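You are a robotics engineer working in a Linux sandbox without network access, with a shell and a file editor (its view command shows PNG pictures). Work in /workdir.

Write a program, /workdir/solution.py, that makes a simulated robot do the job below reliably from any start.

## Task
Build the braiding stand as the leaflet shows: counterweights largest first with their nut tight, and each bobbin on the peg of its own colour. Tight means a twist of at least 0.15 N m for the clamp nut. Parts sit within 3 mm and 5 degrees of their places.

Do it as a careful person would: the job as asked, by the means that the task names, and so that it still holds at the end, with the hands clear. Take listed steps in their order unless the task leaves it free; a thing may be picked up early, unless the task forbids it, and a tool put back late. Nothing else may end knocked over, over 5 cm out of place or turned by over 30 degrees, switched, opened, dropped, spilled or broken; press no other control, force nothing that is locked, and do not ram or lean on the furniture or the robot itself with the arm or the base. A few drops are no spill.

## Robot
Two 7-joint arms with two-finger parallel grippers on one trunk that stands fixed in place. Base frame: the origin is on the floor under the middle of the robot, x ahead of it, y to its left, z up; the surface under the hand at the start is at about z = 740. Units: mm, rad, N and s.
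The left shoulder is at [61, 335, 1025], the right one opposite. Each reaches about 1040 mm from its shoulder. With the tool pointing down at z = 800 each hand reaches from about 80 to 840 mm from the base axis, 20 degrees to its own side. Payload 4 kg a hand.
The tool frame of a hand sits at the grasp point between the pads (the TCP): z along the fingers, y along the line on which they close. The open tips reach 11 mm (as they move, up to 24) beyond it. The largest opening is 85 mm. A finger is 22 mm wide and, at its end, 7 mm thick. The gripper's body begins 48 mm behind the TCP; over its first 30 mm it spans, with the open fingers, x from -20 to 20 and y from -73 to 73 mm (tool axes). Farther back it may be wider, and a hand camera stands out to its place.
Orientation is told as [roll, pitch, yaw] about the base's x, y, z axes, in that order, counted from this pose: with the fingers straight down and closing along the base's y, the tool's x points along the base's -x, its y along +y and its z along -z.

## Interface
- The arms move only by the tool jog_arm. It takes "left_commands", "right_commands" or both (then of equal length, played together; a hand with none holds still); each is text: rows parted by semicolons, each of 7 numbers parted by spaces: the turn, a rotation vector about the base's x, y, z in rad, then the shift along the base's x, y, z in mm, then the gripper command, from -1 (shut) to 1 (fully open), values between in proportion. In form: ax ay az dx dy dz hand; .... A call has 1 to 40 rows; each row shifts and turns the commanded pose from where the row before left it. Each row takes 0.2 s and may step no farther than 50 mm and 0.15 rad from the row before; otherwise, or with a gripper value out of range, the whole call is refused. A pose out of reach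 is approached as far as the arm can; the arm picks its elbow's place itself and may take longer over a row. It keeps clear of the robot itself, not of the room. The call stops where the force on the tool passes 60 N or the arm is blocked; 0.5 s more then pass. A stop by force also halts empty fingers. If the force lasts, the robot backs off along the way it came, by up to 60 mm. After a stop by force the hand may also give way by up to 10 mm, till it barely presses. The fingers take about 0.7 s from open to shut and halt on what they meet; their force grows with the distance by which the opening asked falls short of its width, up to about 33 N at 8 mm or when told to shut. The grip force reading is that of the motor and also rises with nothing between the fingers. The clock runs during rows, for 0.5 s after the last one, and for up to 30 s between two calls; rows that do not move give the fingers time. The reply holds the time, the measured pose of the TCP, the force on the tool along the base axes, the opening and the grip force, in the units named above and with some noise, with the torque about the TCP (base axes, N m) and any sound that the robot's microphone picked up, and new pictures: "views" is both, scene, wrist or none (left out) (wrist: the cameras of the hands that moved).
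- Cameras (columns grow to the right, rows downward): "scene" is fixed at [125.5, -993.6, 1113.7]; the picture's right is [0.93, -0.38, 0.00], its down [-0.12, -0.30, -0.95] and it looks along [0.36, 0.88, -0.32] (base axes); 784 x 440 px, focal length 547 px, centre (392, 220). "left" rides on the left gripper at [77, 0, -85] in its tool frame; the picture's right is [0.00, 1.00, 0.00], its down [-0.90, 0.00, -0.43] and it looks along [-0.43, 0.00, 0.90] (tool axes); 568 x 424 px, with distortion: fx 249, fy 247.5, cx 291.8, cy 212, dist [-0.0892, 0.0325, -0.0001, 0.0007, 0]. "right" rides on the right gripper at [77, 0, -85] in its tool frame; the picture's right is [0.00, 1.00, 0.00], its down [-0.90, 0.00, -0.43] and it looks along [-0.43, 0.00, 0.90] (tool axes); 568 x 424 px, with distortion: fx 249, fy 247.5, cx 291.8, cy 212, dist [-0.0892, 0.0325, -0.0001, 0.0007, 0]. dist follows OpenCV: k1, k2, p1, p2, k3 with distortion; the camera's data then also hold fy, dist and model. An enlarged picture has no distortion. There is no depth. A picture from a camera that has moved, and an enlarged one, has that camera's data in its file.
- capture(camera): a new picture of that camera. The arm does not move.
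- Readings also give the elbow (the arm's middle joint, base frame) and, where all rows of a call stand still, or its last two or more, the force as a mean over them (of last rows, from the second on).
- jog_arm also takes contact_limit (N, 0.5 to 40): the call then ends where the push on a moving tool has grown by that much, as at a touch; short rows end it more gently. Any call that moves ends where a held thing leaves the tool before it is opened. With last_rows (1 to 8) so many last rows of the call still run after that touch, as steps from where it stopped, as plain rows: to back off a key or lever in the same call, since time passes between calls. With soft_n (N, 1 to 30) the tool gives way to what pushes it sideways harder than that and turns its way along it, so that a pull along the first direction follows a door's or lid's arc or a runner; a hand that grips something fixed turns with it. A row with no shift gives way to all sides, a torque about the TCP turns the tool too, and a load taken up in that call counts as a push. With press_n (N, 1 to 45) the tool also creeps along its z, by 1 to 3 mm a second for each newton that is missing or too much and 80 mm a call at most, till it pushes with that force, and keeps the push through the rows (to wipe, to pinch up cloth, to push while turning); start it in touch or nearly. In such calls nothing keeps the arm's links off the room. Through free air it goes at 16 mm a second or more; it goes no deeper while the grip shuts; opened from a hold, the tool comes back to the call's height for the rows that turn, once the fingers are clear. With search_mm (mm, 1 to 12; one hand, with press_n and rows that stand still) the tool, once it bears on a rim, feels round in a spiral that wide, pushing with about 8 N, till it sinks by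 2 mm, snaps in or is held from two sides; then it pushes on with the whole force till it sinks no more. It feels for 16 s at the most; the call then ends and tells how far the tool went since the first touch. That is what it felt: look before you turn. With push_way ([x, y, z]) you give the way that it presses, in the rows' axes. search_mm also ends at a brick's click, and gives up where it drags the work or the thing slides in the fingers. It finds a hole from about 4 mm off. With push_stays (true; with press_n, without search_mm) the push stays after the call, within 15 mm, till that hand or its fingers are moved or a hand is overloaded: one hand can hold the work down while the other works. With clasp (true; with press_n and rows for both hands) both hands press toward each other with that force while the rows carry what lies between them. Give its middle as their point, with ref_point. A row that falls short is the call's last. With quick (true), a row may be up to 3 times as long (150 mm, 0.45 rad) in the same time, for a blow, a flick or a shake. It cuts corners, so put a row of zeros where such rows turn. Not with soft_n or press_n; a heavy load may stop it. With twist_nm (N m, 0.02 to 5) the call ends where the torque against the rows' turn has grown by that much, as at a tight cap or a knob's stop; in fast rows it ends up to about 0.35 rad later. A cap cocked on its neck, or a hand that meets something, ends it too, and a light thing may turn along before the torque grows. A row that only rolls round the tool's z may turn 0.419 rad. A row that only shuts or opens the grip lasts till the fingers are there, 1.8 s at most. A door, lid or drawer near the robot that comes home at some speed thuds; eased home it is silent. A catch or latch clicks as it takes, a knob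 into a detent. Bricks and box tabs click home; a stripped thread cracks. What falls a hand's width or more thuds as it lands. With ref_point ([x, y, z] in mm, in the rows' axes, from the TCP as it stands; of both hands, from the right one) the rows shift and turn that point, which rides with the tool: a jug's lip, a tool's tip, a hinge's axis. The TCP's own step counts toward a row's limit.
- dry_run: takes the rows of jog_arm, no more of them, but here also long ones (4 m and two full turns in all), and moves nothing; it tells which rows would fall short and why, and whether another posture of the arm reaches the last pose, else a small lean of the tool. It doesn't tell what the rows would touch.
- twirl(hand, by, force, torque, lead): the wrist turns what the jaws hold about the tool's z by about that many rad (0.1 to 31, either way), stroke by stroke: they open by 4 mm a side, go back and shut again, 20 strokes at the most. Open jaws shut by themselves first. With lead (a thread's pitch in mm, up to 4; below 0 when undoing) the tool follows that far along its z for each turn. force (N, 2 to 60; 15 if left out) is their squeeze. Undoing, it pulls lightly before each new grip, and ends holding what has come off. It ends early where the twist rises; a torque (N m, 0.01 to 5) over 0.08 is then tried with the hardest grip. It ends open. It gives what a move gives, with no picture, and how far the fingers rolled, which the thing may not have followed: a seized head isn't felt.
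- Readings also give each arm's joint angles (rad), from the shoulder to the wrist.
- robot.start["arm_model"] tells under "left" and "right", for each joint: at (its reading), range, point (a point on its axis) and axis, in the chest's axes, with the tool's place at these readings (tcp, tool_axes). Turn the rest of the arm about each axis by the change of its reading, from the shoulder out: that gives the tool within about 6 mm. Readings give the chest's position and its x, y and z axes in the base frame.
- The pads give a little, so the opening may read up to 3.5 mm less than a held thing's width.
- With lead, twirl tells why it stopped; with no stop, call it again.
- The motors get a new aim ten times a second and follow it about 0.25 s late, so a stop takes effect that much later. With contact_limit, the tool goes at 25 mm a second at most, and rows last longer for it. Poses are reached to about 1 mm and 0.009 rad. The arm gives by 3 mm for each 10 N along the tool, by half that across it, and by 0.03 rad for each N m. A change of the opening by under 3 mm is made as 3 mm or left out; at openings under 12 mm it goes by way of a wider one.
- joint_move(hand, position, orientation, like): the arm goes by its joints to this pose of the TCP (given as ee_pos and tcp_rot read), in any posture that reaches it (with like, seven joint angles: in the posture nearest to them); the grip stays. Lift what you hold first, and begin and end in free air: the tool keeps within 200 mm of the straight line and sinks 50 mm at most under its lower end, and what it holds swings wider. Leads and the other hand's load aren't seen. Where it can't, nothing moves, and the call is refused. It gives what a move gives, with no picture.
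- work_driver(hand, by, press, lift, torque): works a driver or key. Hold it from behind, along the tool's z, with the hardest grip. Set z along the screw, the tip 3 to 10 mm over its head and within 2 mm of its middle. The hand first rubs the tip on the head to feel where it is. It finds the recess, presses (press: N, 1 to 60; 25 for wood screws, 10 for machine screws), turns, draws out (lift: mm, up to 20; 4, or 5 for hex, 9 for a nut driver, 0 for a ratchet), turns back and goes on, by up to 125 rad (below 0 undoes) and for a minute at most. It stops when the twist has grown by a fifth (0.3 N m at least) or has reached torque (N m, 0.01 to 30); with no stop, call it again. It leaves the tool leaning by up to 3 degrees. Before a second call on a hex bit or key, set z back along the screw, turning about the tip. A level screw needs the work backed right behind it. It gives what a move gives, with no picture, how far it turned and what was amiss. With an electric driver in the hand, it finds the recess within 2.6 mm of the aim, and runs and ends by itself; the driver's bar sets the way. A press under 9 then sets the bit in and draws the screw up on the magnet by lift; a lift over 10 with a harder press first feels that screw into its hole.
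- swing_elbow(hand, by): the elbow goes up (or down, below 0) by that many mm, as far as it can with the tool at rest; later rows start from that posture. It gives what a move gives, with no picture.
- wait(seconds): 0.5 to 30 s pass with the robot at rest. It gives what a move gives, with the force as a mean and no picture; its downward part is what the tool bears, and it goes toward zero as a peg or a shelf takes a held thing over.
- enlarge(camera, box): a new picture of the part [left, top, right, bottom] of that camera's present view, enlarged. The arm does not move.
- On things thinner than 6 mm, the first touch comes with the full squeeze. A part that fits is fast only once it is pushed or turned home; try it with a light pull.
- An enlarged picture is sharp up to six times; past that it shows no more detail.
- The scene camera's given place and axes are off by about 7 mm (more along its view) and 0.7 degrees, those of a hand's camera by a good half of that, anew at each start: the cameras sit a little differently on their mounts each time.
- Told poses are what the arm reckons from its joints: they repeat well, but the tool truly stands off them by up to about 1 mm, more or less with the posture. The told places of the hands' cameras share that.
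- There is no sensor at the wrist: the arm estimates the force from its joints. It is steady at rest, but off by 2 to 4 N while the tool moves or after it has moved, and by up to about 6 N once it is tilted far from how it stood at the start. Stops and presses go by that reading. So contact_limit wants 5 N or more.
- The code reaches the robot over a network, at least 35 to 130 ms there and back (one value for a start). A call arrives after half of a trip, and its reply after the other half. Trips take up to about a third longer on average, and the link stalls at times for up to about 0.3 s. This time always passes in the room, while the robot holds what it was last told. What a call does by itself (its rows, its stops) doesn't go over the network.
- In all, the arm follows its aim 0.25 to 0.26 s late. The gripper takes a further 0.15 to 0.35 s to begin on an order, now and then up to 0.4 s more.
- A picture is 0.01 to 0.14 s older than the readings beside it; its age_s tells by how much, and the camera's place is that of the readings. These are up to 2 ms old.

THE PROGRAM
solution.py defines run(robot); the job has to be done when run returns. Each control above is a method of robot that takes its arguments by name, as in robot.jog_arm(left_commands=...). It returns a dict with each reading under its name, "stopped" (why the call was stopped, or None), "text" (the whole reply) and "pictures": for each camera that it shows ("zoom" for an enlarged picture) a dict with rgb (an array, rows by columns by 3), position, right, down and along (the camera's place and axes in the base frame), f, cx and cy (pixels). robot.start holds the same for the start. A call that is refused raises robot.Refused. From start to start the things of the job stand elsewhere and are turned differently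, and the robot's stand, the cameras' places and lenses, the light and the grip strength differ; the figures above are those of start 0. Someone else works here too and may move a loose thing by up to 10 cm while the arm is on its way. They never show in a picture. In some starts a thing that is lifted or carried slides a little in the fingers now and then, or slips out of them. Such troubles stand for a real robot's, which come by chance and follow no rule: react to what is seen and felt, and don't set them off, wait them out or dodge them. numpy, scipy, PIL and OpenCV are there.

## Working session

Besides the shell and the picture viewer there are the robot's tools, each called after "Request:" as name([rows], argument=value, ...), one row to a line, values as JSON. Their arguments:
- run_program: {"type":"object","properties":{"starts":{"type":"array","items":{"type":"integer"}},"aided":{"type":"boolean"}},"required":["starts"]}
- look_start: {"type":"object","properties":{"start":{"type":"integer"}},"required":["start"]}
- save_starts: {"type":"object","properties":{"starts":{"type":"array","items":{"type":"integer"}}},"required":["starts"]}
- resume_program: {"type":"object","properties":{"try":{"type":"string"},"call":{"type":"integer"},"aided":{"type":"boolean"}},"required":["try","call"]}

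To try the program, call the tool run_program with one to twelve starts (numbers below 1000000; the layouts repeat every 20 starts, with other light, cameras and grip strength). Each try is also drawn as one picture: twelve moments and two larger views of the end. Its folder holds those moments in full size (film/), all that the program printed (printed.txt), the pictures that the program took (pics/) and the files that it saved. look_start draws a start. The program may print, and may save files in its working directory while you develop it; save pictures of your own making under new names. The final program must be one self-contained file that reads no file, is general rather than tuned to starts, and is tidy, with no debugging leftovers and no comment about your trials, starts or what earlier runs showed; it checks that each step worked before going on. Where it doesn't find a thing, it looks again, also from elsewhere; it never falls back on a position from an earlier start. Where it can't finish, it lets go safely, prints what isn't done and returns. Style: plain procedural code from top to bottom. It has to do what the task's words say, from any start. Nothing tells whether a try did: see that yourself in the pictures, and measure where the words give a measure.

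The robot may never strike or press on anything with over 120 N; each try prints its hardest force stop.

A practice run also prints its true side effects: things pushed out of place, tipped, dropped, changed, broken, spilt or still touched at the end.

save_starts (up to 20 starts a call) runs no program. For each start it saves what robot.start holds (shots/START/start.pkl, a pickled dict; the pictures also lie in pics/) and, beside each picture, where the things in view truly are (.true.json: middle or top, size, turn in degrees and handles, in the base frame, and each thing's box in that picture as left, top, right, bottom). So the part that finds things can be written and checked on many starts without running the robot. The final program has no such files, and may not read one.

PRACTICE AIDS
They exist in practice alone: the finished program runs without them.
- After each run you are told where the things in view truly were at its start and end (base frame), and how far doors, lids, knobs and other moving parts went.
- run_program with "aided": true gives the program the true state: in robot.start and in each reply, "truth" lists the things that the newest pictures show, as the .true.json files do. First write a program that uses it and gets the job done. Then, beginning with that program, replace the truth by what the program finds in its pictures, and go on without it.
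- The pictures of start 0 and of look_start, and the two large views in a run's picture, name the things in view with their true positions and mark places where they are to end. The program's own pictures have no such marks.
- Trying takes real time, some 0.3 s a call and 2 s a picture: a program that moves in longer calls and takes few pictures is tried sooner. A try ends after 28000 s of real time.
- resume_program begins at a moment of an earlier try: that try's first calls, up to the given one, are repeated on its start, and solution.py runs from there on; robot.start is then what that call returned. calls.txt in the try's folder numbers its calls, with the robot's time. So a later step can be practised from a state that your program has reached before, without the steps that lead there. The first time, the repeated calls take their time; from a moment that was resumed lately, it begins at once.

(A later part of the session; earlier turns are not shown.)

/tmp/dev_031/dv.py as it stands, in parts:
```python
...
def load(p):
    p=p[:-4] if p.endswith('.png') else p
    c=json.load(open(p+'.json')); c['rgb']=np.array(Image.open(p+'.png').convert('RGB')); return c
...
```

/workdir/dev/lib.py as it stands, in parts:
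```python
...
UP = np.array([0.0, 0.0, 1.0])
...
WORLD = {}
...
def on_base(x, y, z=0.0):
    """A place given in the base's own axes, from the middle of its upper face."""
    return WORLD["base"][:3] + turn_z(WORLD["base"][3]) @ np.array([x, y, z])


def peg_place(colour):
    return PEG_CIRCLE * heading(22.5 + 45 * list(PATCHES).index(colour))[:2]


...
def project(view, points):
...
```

View /tmp/a.png

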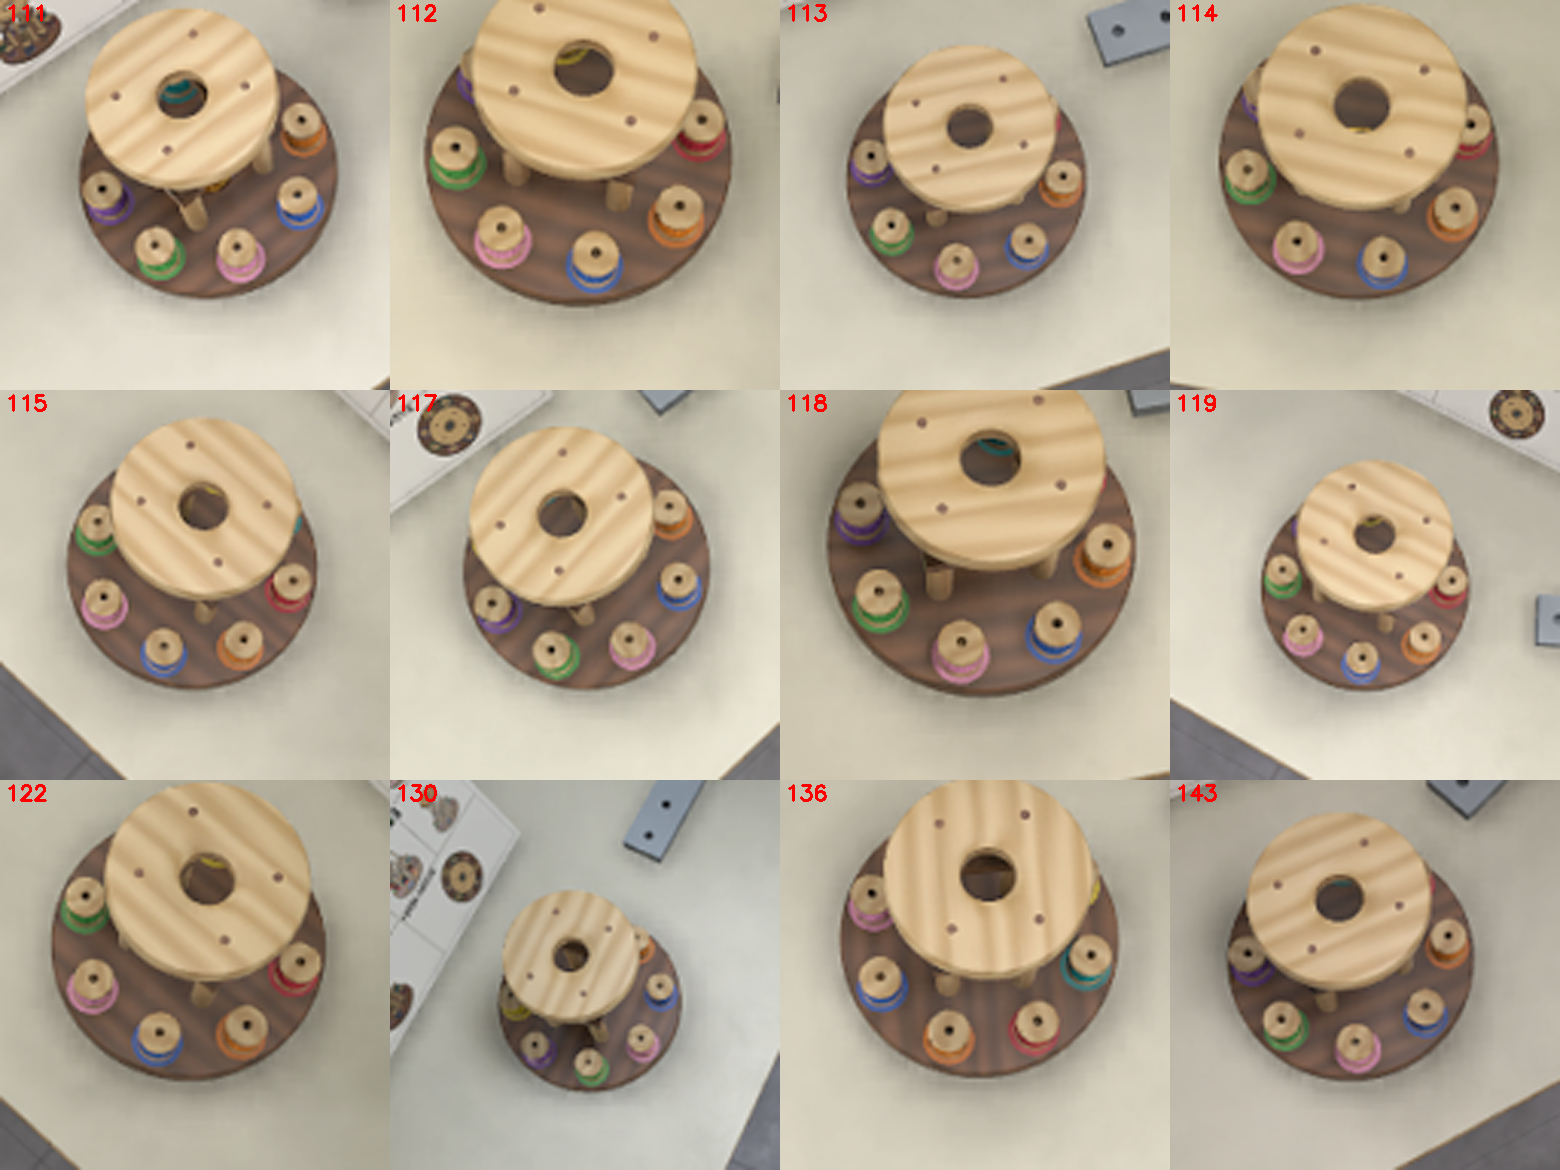

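```bash
cd /workdir && cat dev/pegs.py | head -50; ls; ls tries 2>/dev/null | tail -30
```

```text
import sys,glob,json,cv2,numpy as np
exec(open('/workdir/dev/lib.py').read())
bases=eval(sys.argv[2]); rows=[]
for s,(x,y,yaw) in bases.items():
    WORLD['base']=np.array([x,y,764.,yaw+90]); best={}
    fs=sorted(glob.glob(f'/workdir/runs/{sys.argv[1]}_start{s}/pics/*.png'))
    for f in fs[len(fs)//2:]:
        j=json.load(open(f[:-3]+'json')); im=cv2.imread(f)
        v={'origin':np.array(j['position']),'axes':np.array([j['right'],j['down'],j['along']]).T,'f':j['f'],'fy':j.get('fy',j['f']),'cx':j['cx'],'cy':j['cy'],'dist':j.get('dist',[0]*5)}
        hsv=cv2.cvtColor(im,cv2.COLOR_BGR2HSV).astype(np.float32); L=np.log(im.astype(np.float32)+8)
        for c in PATCHES:
            foot=on_base(*peg_place(c)); ray=v['origin']-foot; d=np.linalg.norm(ray); ang=np.hypot(*ray[:2])/d
            p=project(v,(foot+15*UP)[None])[0]; R=int(42*v['f']/(-ray@v['axes'][:,2]).clip(20))
            if not (R<p[0]<568-R and R<p[1]<424-R) or d>330: continue
            top=sample(L,project(v,circle(foot+38*UP,11,16)[0])); hole=sample(L,project(v,circle(foot+38*UP,1.0,4)[0]))
            t=bearing(ray); side=sample(L,project(v,np.vstack([circle(foot+z*UP,17,5,t-40,t+40)[0] for z in (12,18)])))
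            wood=(abs(top[:,2]-top[:,1]-0.2)<0.13).mean()*(top[:,1].min()>4.5)*(top[:,1].std()<0.12)
            col=np.linalg.norm(np.median(side-side[:,1:2],0)-np.median(top-top[:,1:2],0))
            sc=wood*min(col,.4)*min(ang,.5)*(side[:,1].std()<0.25)*(side.max(1).min()>3.9)*(top[:,1].mean()-hole[:,1].mean()>0.05)
            if sc>best.get(c,(0,))[0]: best[c]=(sc,cv2.resize(im[int(p[1])-R:int(p[1])+R,int(p[0])-R:int(p[0])+R],(120,120),interpolation=cv2.INTER_CUBIC))
    row=np.hstack([best.get(c,(0,np.zeros((120,120,3),np.uint8)))[1] for c in BOBBIN_ORDER]); row=(255*(row/255.)**.8).astype(np.uint8)
    cv2.putText(row,str(s),(2,14),0,.5,(0,0,255),2); rows.append(row)
cv2.imwrite('/tmp/a.png',np.vstack(rows))
dev
pics
runs
shots
solution.py
start0
tile.py
```

```bash
cd /workdir && python3 dev/pegs.py 033 "{111:(479,-57,-82),112:(438,-41,-92),113:(545,51,-92),114:(540,15,-90),115:(515,-28,-87),117:(563,81,-81),118:(475,87,-90),119:(546,52,-86),122:(582,-93,-88),130:(679,-16,-84),136:(614,85,-178),143:(523,-96,-91)}" && cp /tmp/a.png /tmp/pegs033.png; for d in runs/032_* runs/033_*; do echo "== $d"; cat $d/printed.txt | cut -c1-160; done
```

```text
== runs/032_start100
The braiding stand is built.
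== runs/032_start101
large weight: the fingers shut to 0.0 mm on the large weight
purple bobbin: the bobbin has left the fingers
The braiding stand is built.
== runs/032_start102
largest weight: the fingers shut to 14.4 mm on the largest weight
teal bobbin: the left arm has no free way to [ 490.  500. 1085.]
teal bobbin: the bobbin has left the fingers
top: the top has left the fingers
The braiding stand is built.
== runs/032_start103
red bobbin: the bobbin has left the fingers
The braiding stand is built.
== runs/032_start104
smallest weight: the smallest weight has left the fingers
yellow bobbin: the bobbin has left the fingers
top: the top has left the fingers
The braiding stand is built.
== runs/032_start105
The braiding stand is built.
== runs/032_start106
The braiding stand is built.
== runs/032_start107
smallest weight: the smallest weight has left the fingers
leg 3: the leg has left the fingers
green bobbin: the bobbin has left the fingers
green bobbin: the bobbin has left the fingers
The braiding stand is built.
== runs/032_start108
nut: the fingers shut to 0.0 mm on the nut
The braiding stand is built.
== runs/032_start109
orange bobbin: the fingers shut to 0.0 mm on the orange bobbin
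The braiding stand is built.
== runs/032_start110
large weight: the large weight has left the fingers
rail 2: the fingers shut to 0.0 mm on the rail 2
The braiding stand is built.
== runs/032_start116
The braiding stand is built.
== runs/033_start111
rail 2: the fingers shut to 0.0 mm on the rail 2
red bobbin: the bobbin has left the fingers
green bobbin: the bobbin has left the fingers
The braiding stand is built.
== runs/033_start112
The braiding stand is built.
== runs/033_start113
rail 1: the rail has left the fingers
red bobbin: the red bobbin does not show on its seat
blue bobbin: the bobbin has left the fingers
The braiding stand is built.
== runs/033_start114
The braiding stand is built.
== runs/033_start115
small weight: the fingers shut to 0.0 mm on the small weight
green bobbin: the bobbin has left the fingers
The braiding stand is built.
== runs/033_start117
red bobbin: the left arm has no free way to [614.  -5. 856.]
The braiding stand is built.
== runs/033_start118
The braiding stand is built.
== runs/033_start119
purple bobbin: the bobbin has left the fingers
red bobbin: the red bobbin does not show on its seat
orange bobbin: the bobbin has left the fingers
blue bobbin: the bobbin has left the fingers
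The braiding stand is built.
== runs/033_start122
largest weight: the fingers shut to 0.0 mm on the largest weight
teal bobbin: the left arm has no free way to [ 490.  500. 1085.]
The braiding stand is built.
== runs/033_start130
The braiding stand is built.
== runs/033_start136
The braiding stand is built.
== runs/033_start143
rail 2: the fingers shut to 0.0 mm on the rail 2
The braiding stand is built.
```

View /tmp/pegs033.png

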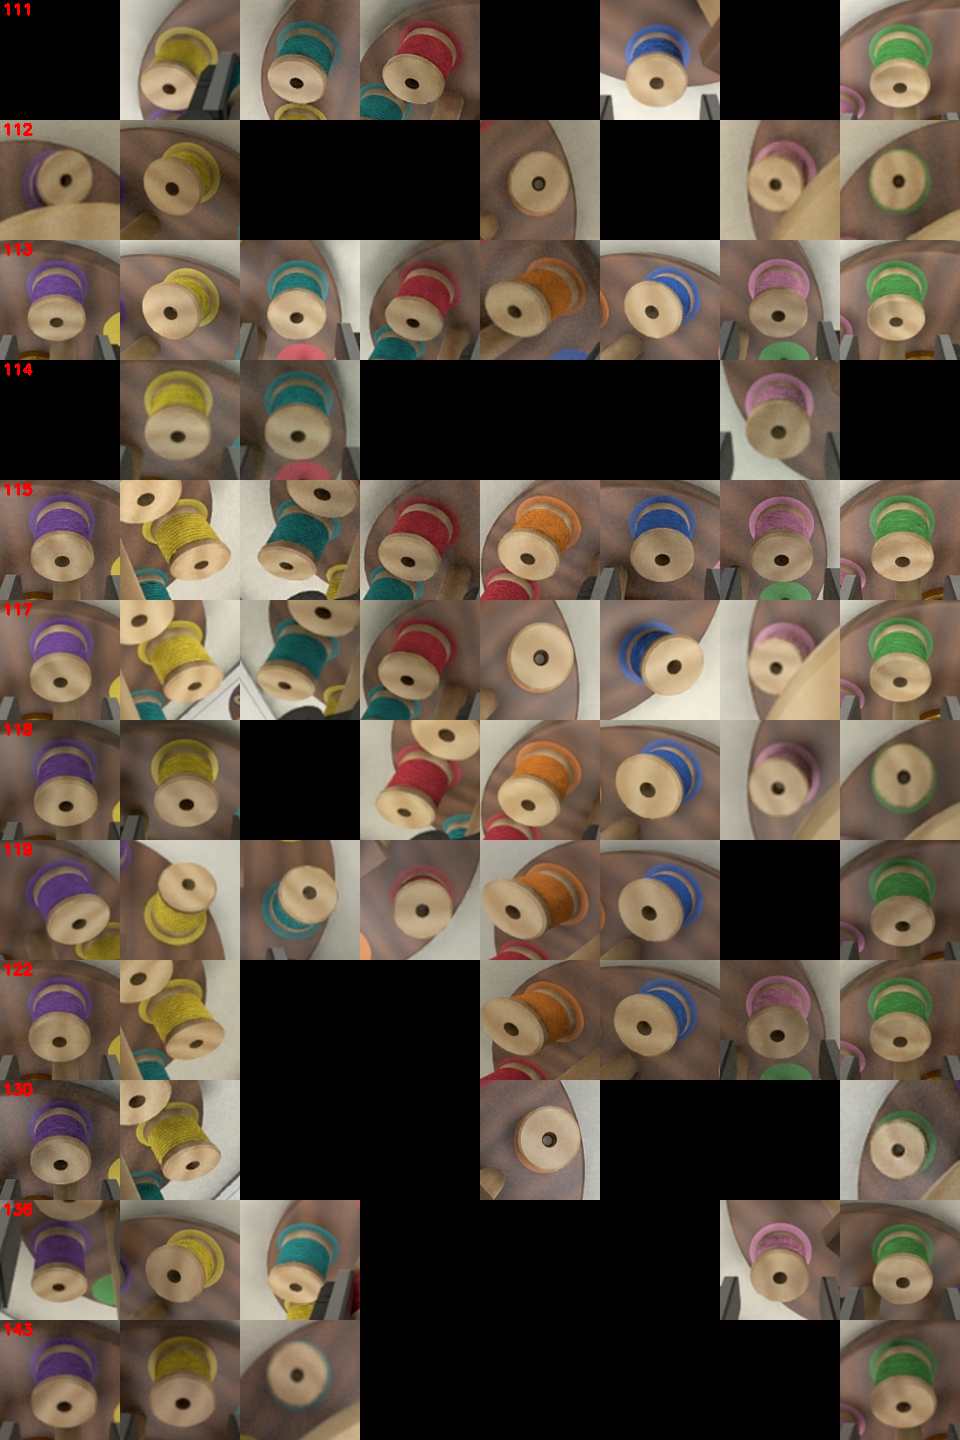

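```bash
cd /workdir && cat runs/032_*/printed.txt runs/033_*/printed.txt > /tmp/all.txt; echo drops $(grep -c "left the fingers" /tmp/all.txt) in $(grep -l "left the fingers" runs/03[23]_*/printed.txt | wc -l); echo missed $(grep -c "fingers shut to" /tmp/all.txt); echo noshow $(grep -c "does not show" /tmp/all.txt); echo noway $(grep -c "no free way" /tmp/all.txt); echo built $(grep -c "is built" /tmp/all.txt); python3 -m py_compile solution.py && echo ok; grep -nE "open\(|truth|pickle|imwrite|imread|np\.load|np\.save" solution.py; grep -n "^import\|^from" solution.py; ls runs/033_start113
```

```text
drops 20 in 10
missed 9
noshow 2
noway 3
built 24
ok
2:import itertools
4:import cv2
5:import numpy as np
6:from scipy.optimize import differential_evolution, least_squares, linear_sum_assignment
7:from scipy.spatial.transform import Rotation
calls.txt
film
film.png
pics
printed.txt
solution.py
```

```bash
cd /workdir && cat > /tmp/peg2.py <<'EOF'
import sys,glob,json,cv2,numpy as np
exec(open('/workdir/dev/lib.py').read())
todo=[(112,(438,-41,-92),'teal'),(122,(582,-93,-88),'teal'),(130,(679,-16,-84),'teal'),(130,(679,-16,-84),'red'),(143,(523,-96,-91),'red'),(118,(475,87,-90),'teal')]
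rows=[]
for s,(x,y,yaw),c in todo:
    WORLD['base']=np.array([x,y,764.,yaw+90]); got=[]
    fs=sorted(glob.glob(f'/workdir/runs/033_start{s}/pics/*.png'))
    for f in fs[len(fs)//2:]:
        j=json.load(open(f[:-3]+'json')); im=cv2.imread(f); H,W=im.shape[:2]
        v={'origin':np.array(j['position']),'axes':np.array([j['right'],j['down'],j['along']]).T,'f':j['f'],'fy':j.get('fy',j['f']),'cx':j['cx'],'cy':j['cy'],'dist':j.get('dist',[0]*5)}
        foot=on_base(*peg_place(c)); ray=v['origin']-foot; d=np.linalg.norm(ray)
        p=project(v,(foot+15*UP)[None])[0]; R=int(45*v['f']/(-ray@v['axes'][:,2]).clip(20))
        if not (R<p[0]<W-R and R<p[1]<H-R) or d>450: continue
        t=cv2.resize(im[int(p[1])-R:int(p[1])+R,int(p[0])-R:int(p[0])+R],(110,110),interpolation=cv2.INTER_CUBIC)
        cv2.putText(t,f.split('/')[-1][:4],(2,106),0,.35,(0,0,255),1); got.append(t)
    got=got[-28:]; got+= [np.zeros((110,110,3),np.uint8)]*(28-len(got))
    blk=np.vstack([np.hstack(got[:14]),np.hstack(got[14:])]); blk=(255*(blk/255.)**.8).astype(np.uint8)
    cv2.putText(blk,f'{s} {c}',(2,14),0,.5,(0,0,255),2); rows.append(blk)
cv2.imwrite('/tmp/b.png',np.vstack(rows))
EOF
python3 /tmp/peg2.py
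```

```text
(no output)
```

View /tmp/b.png

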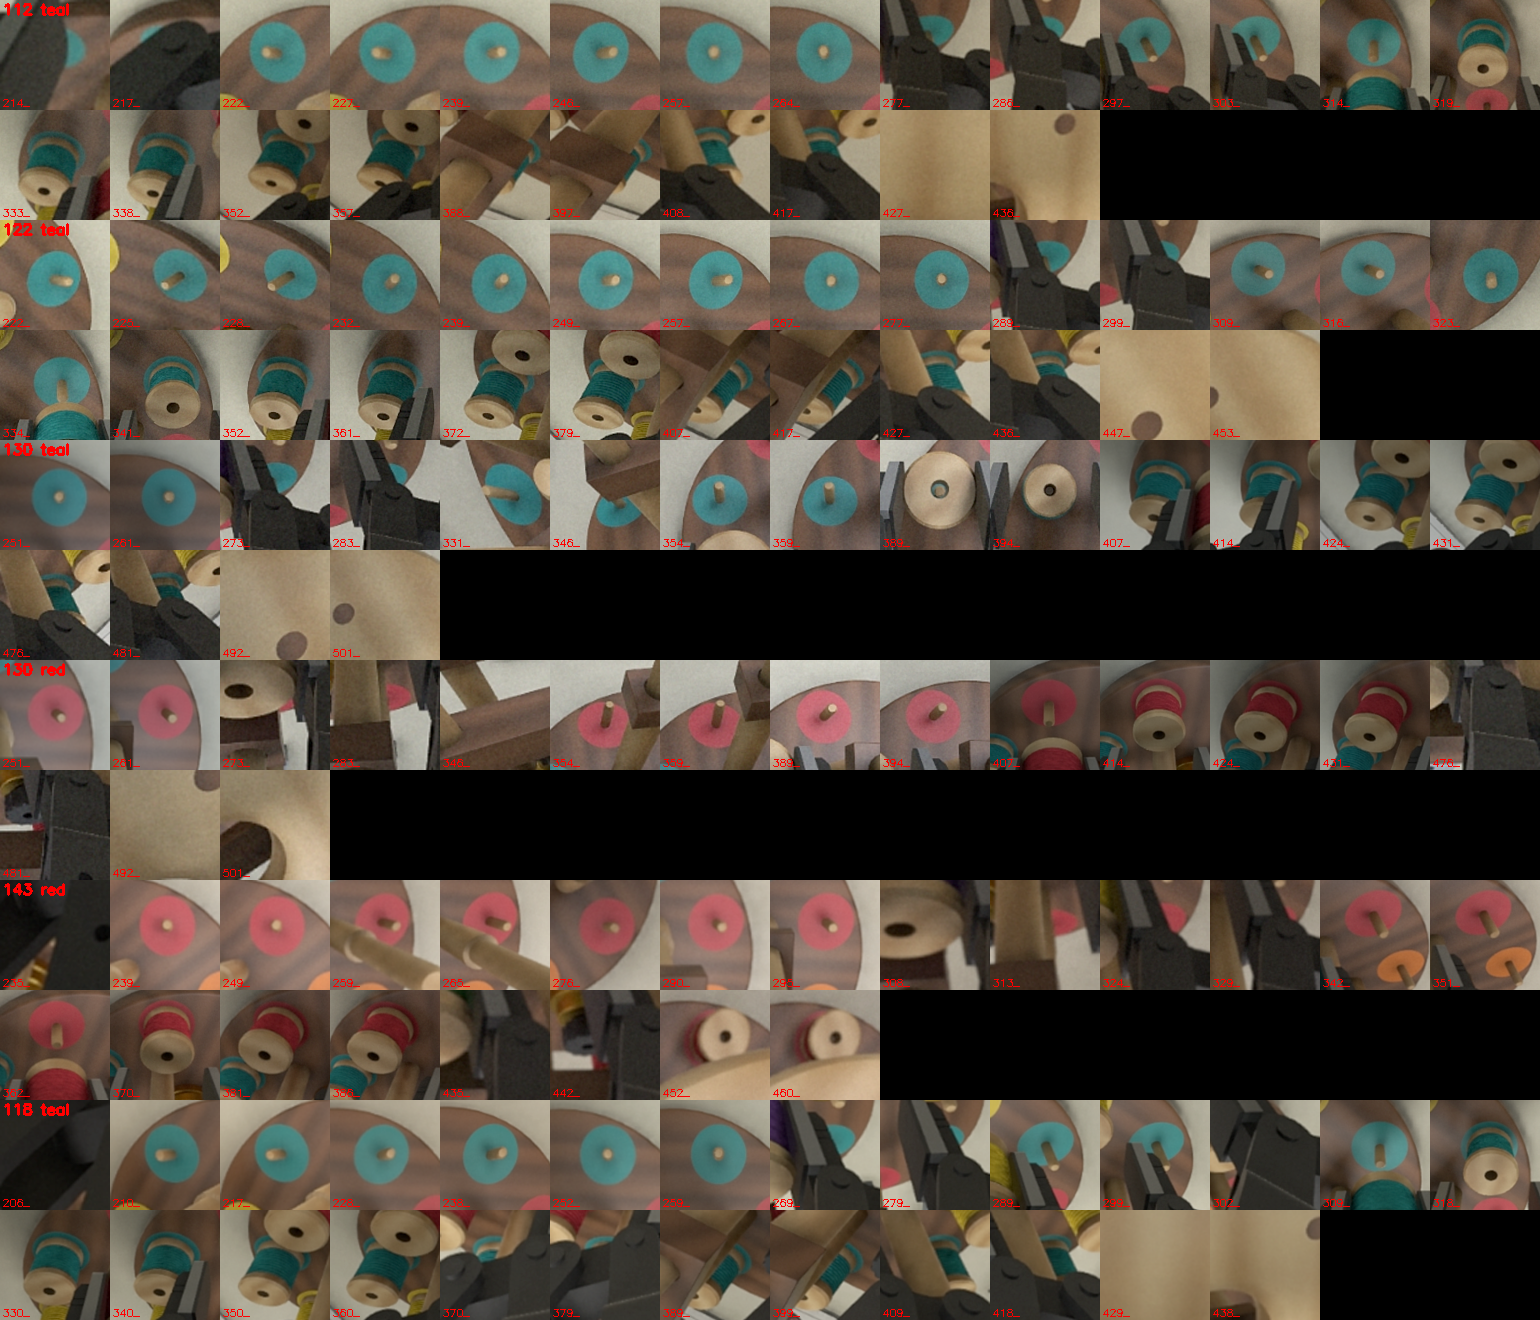

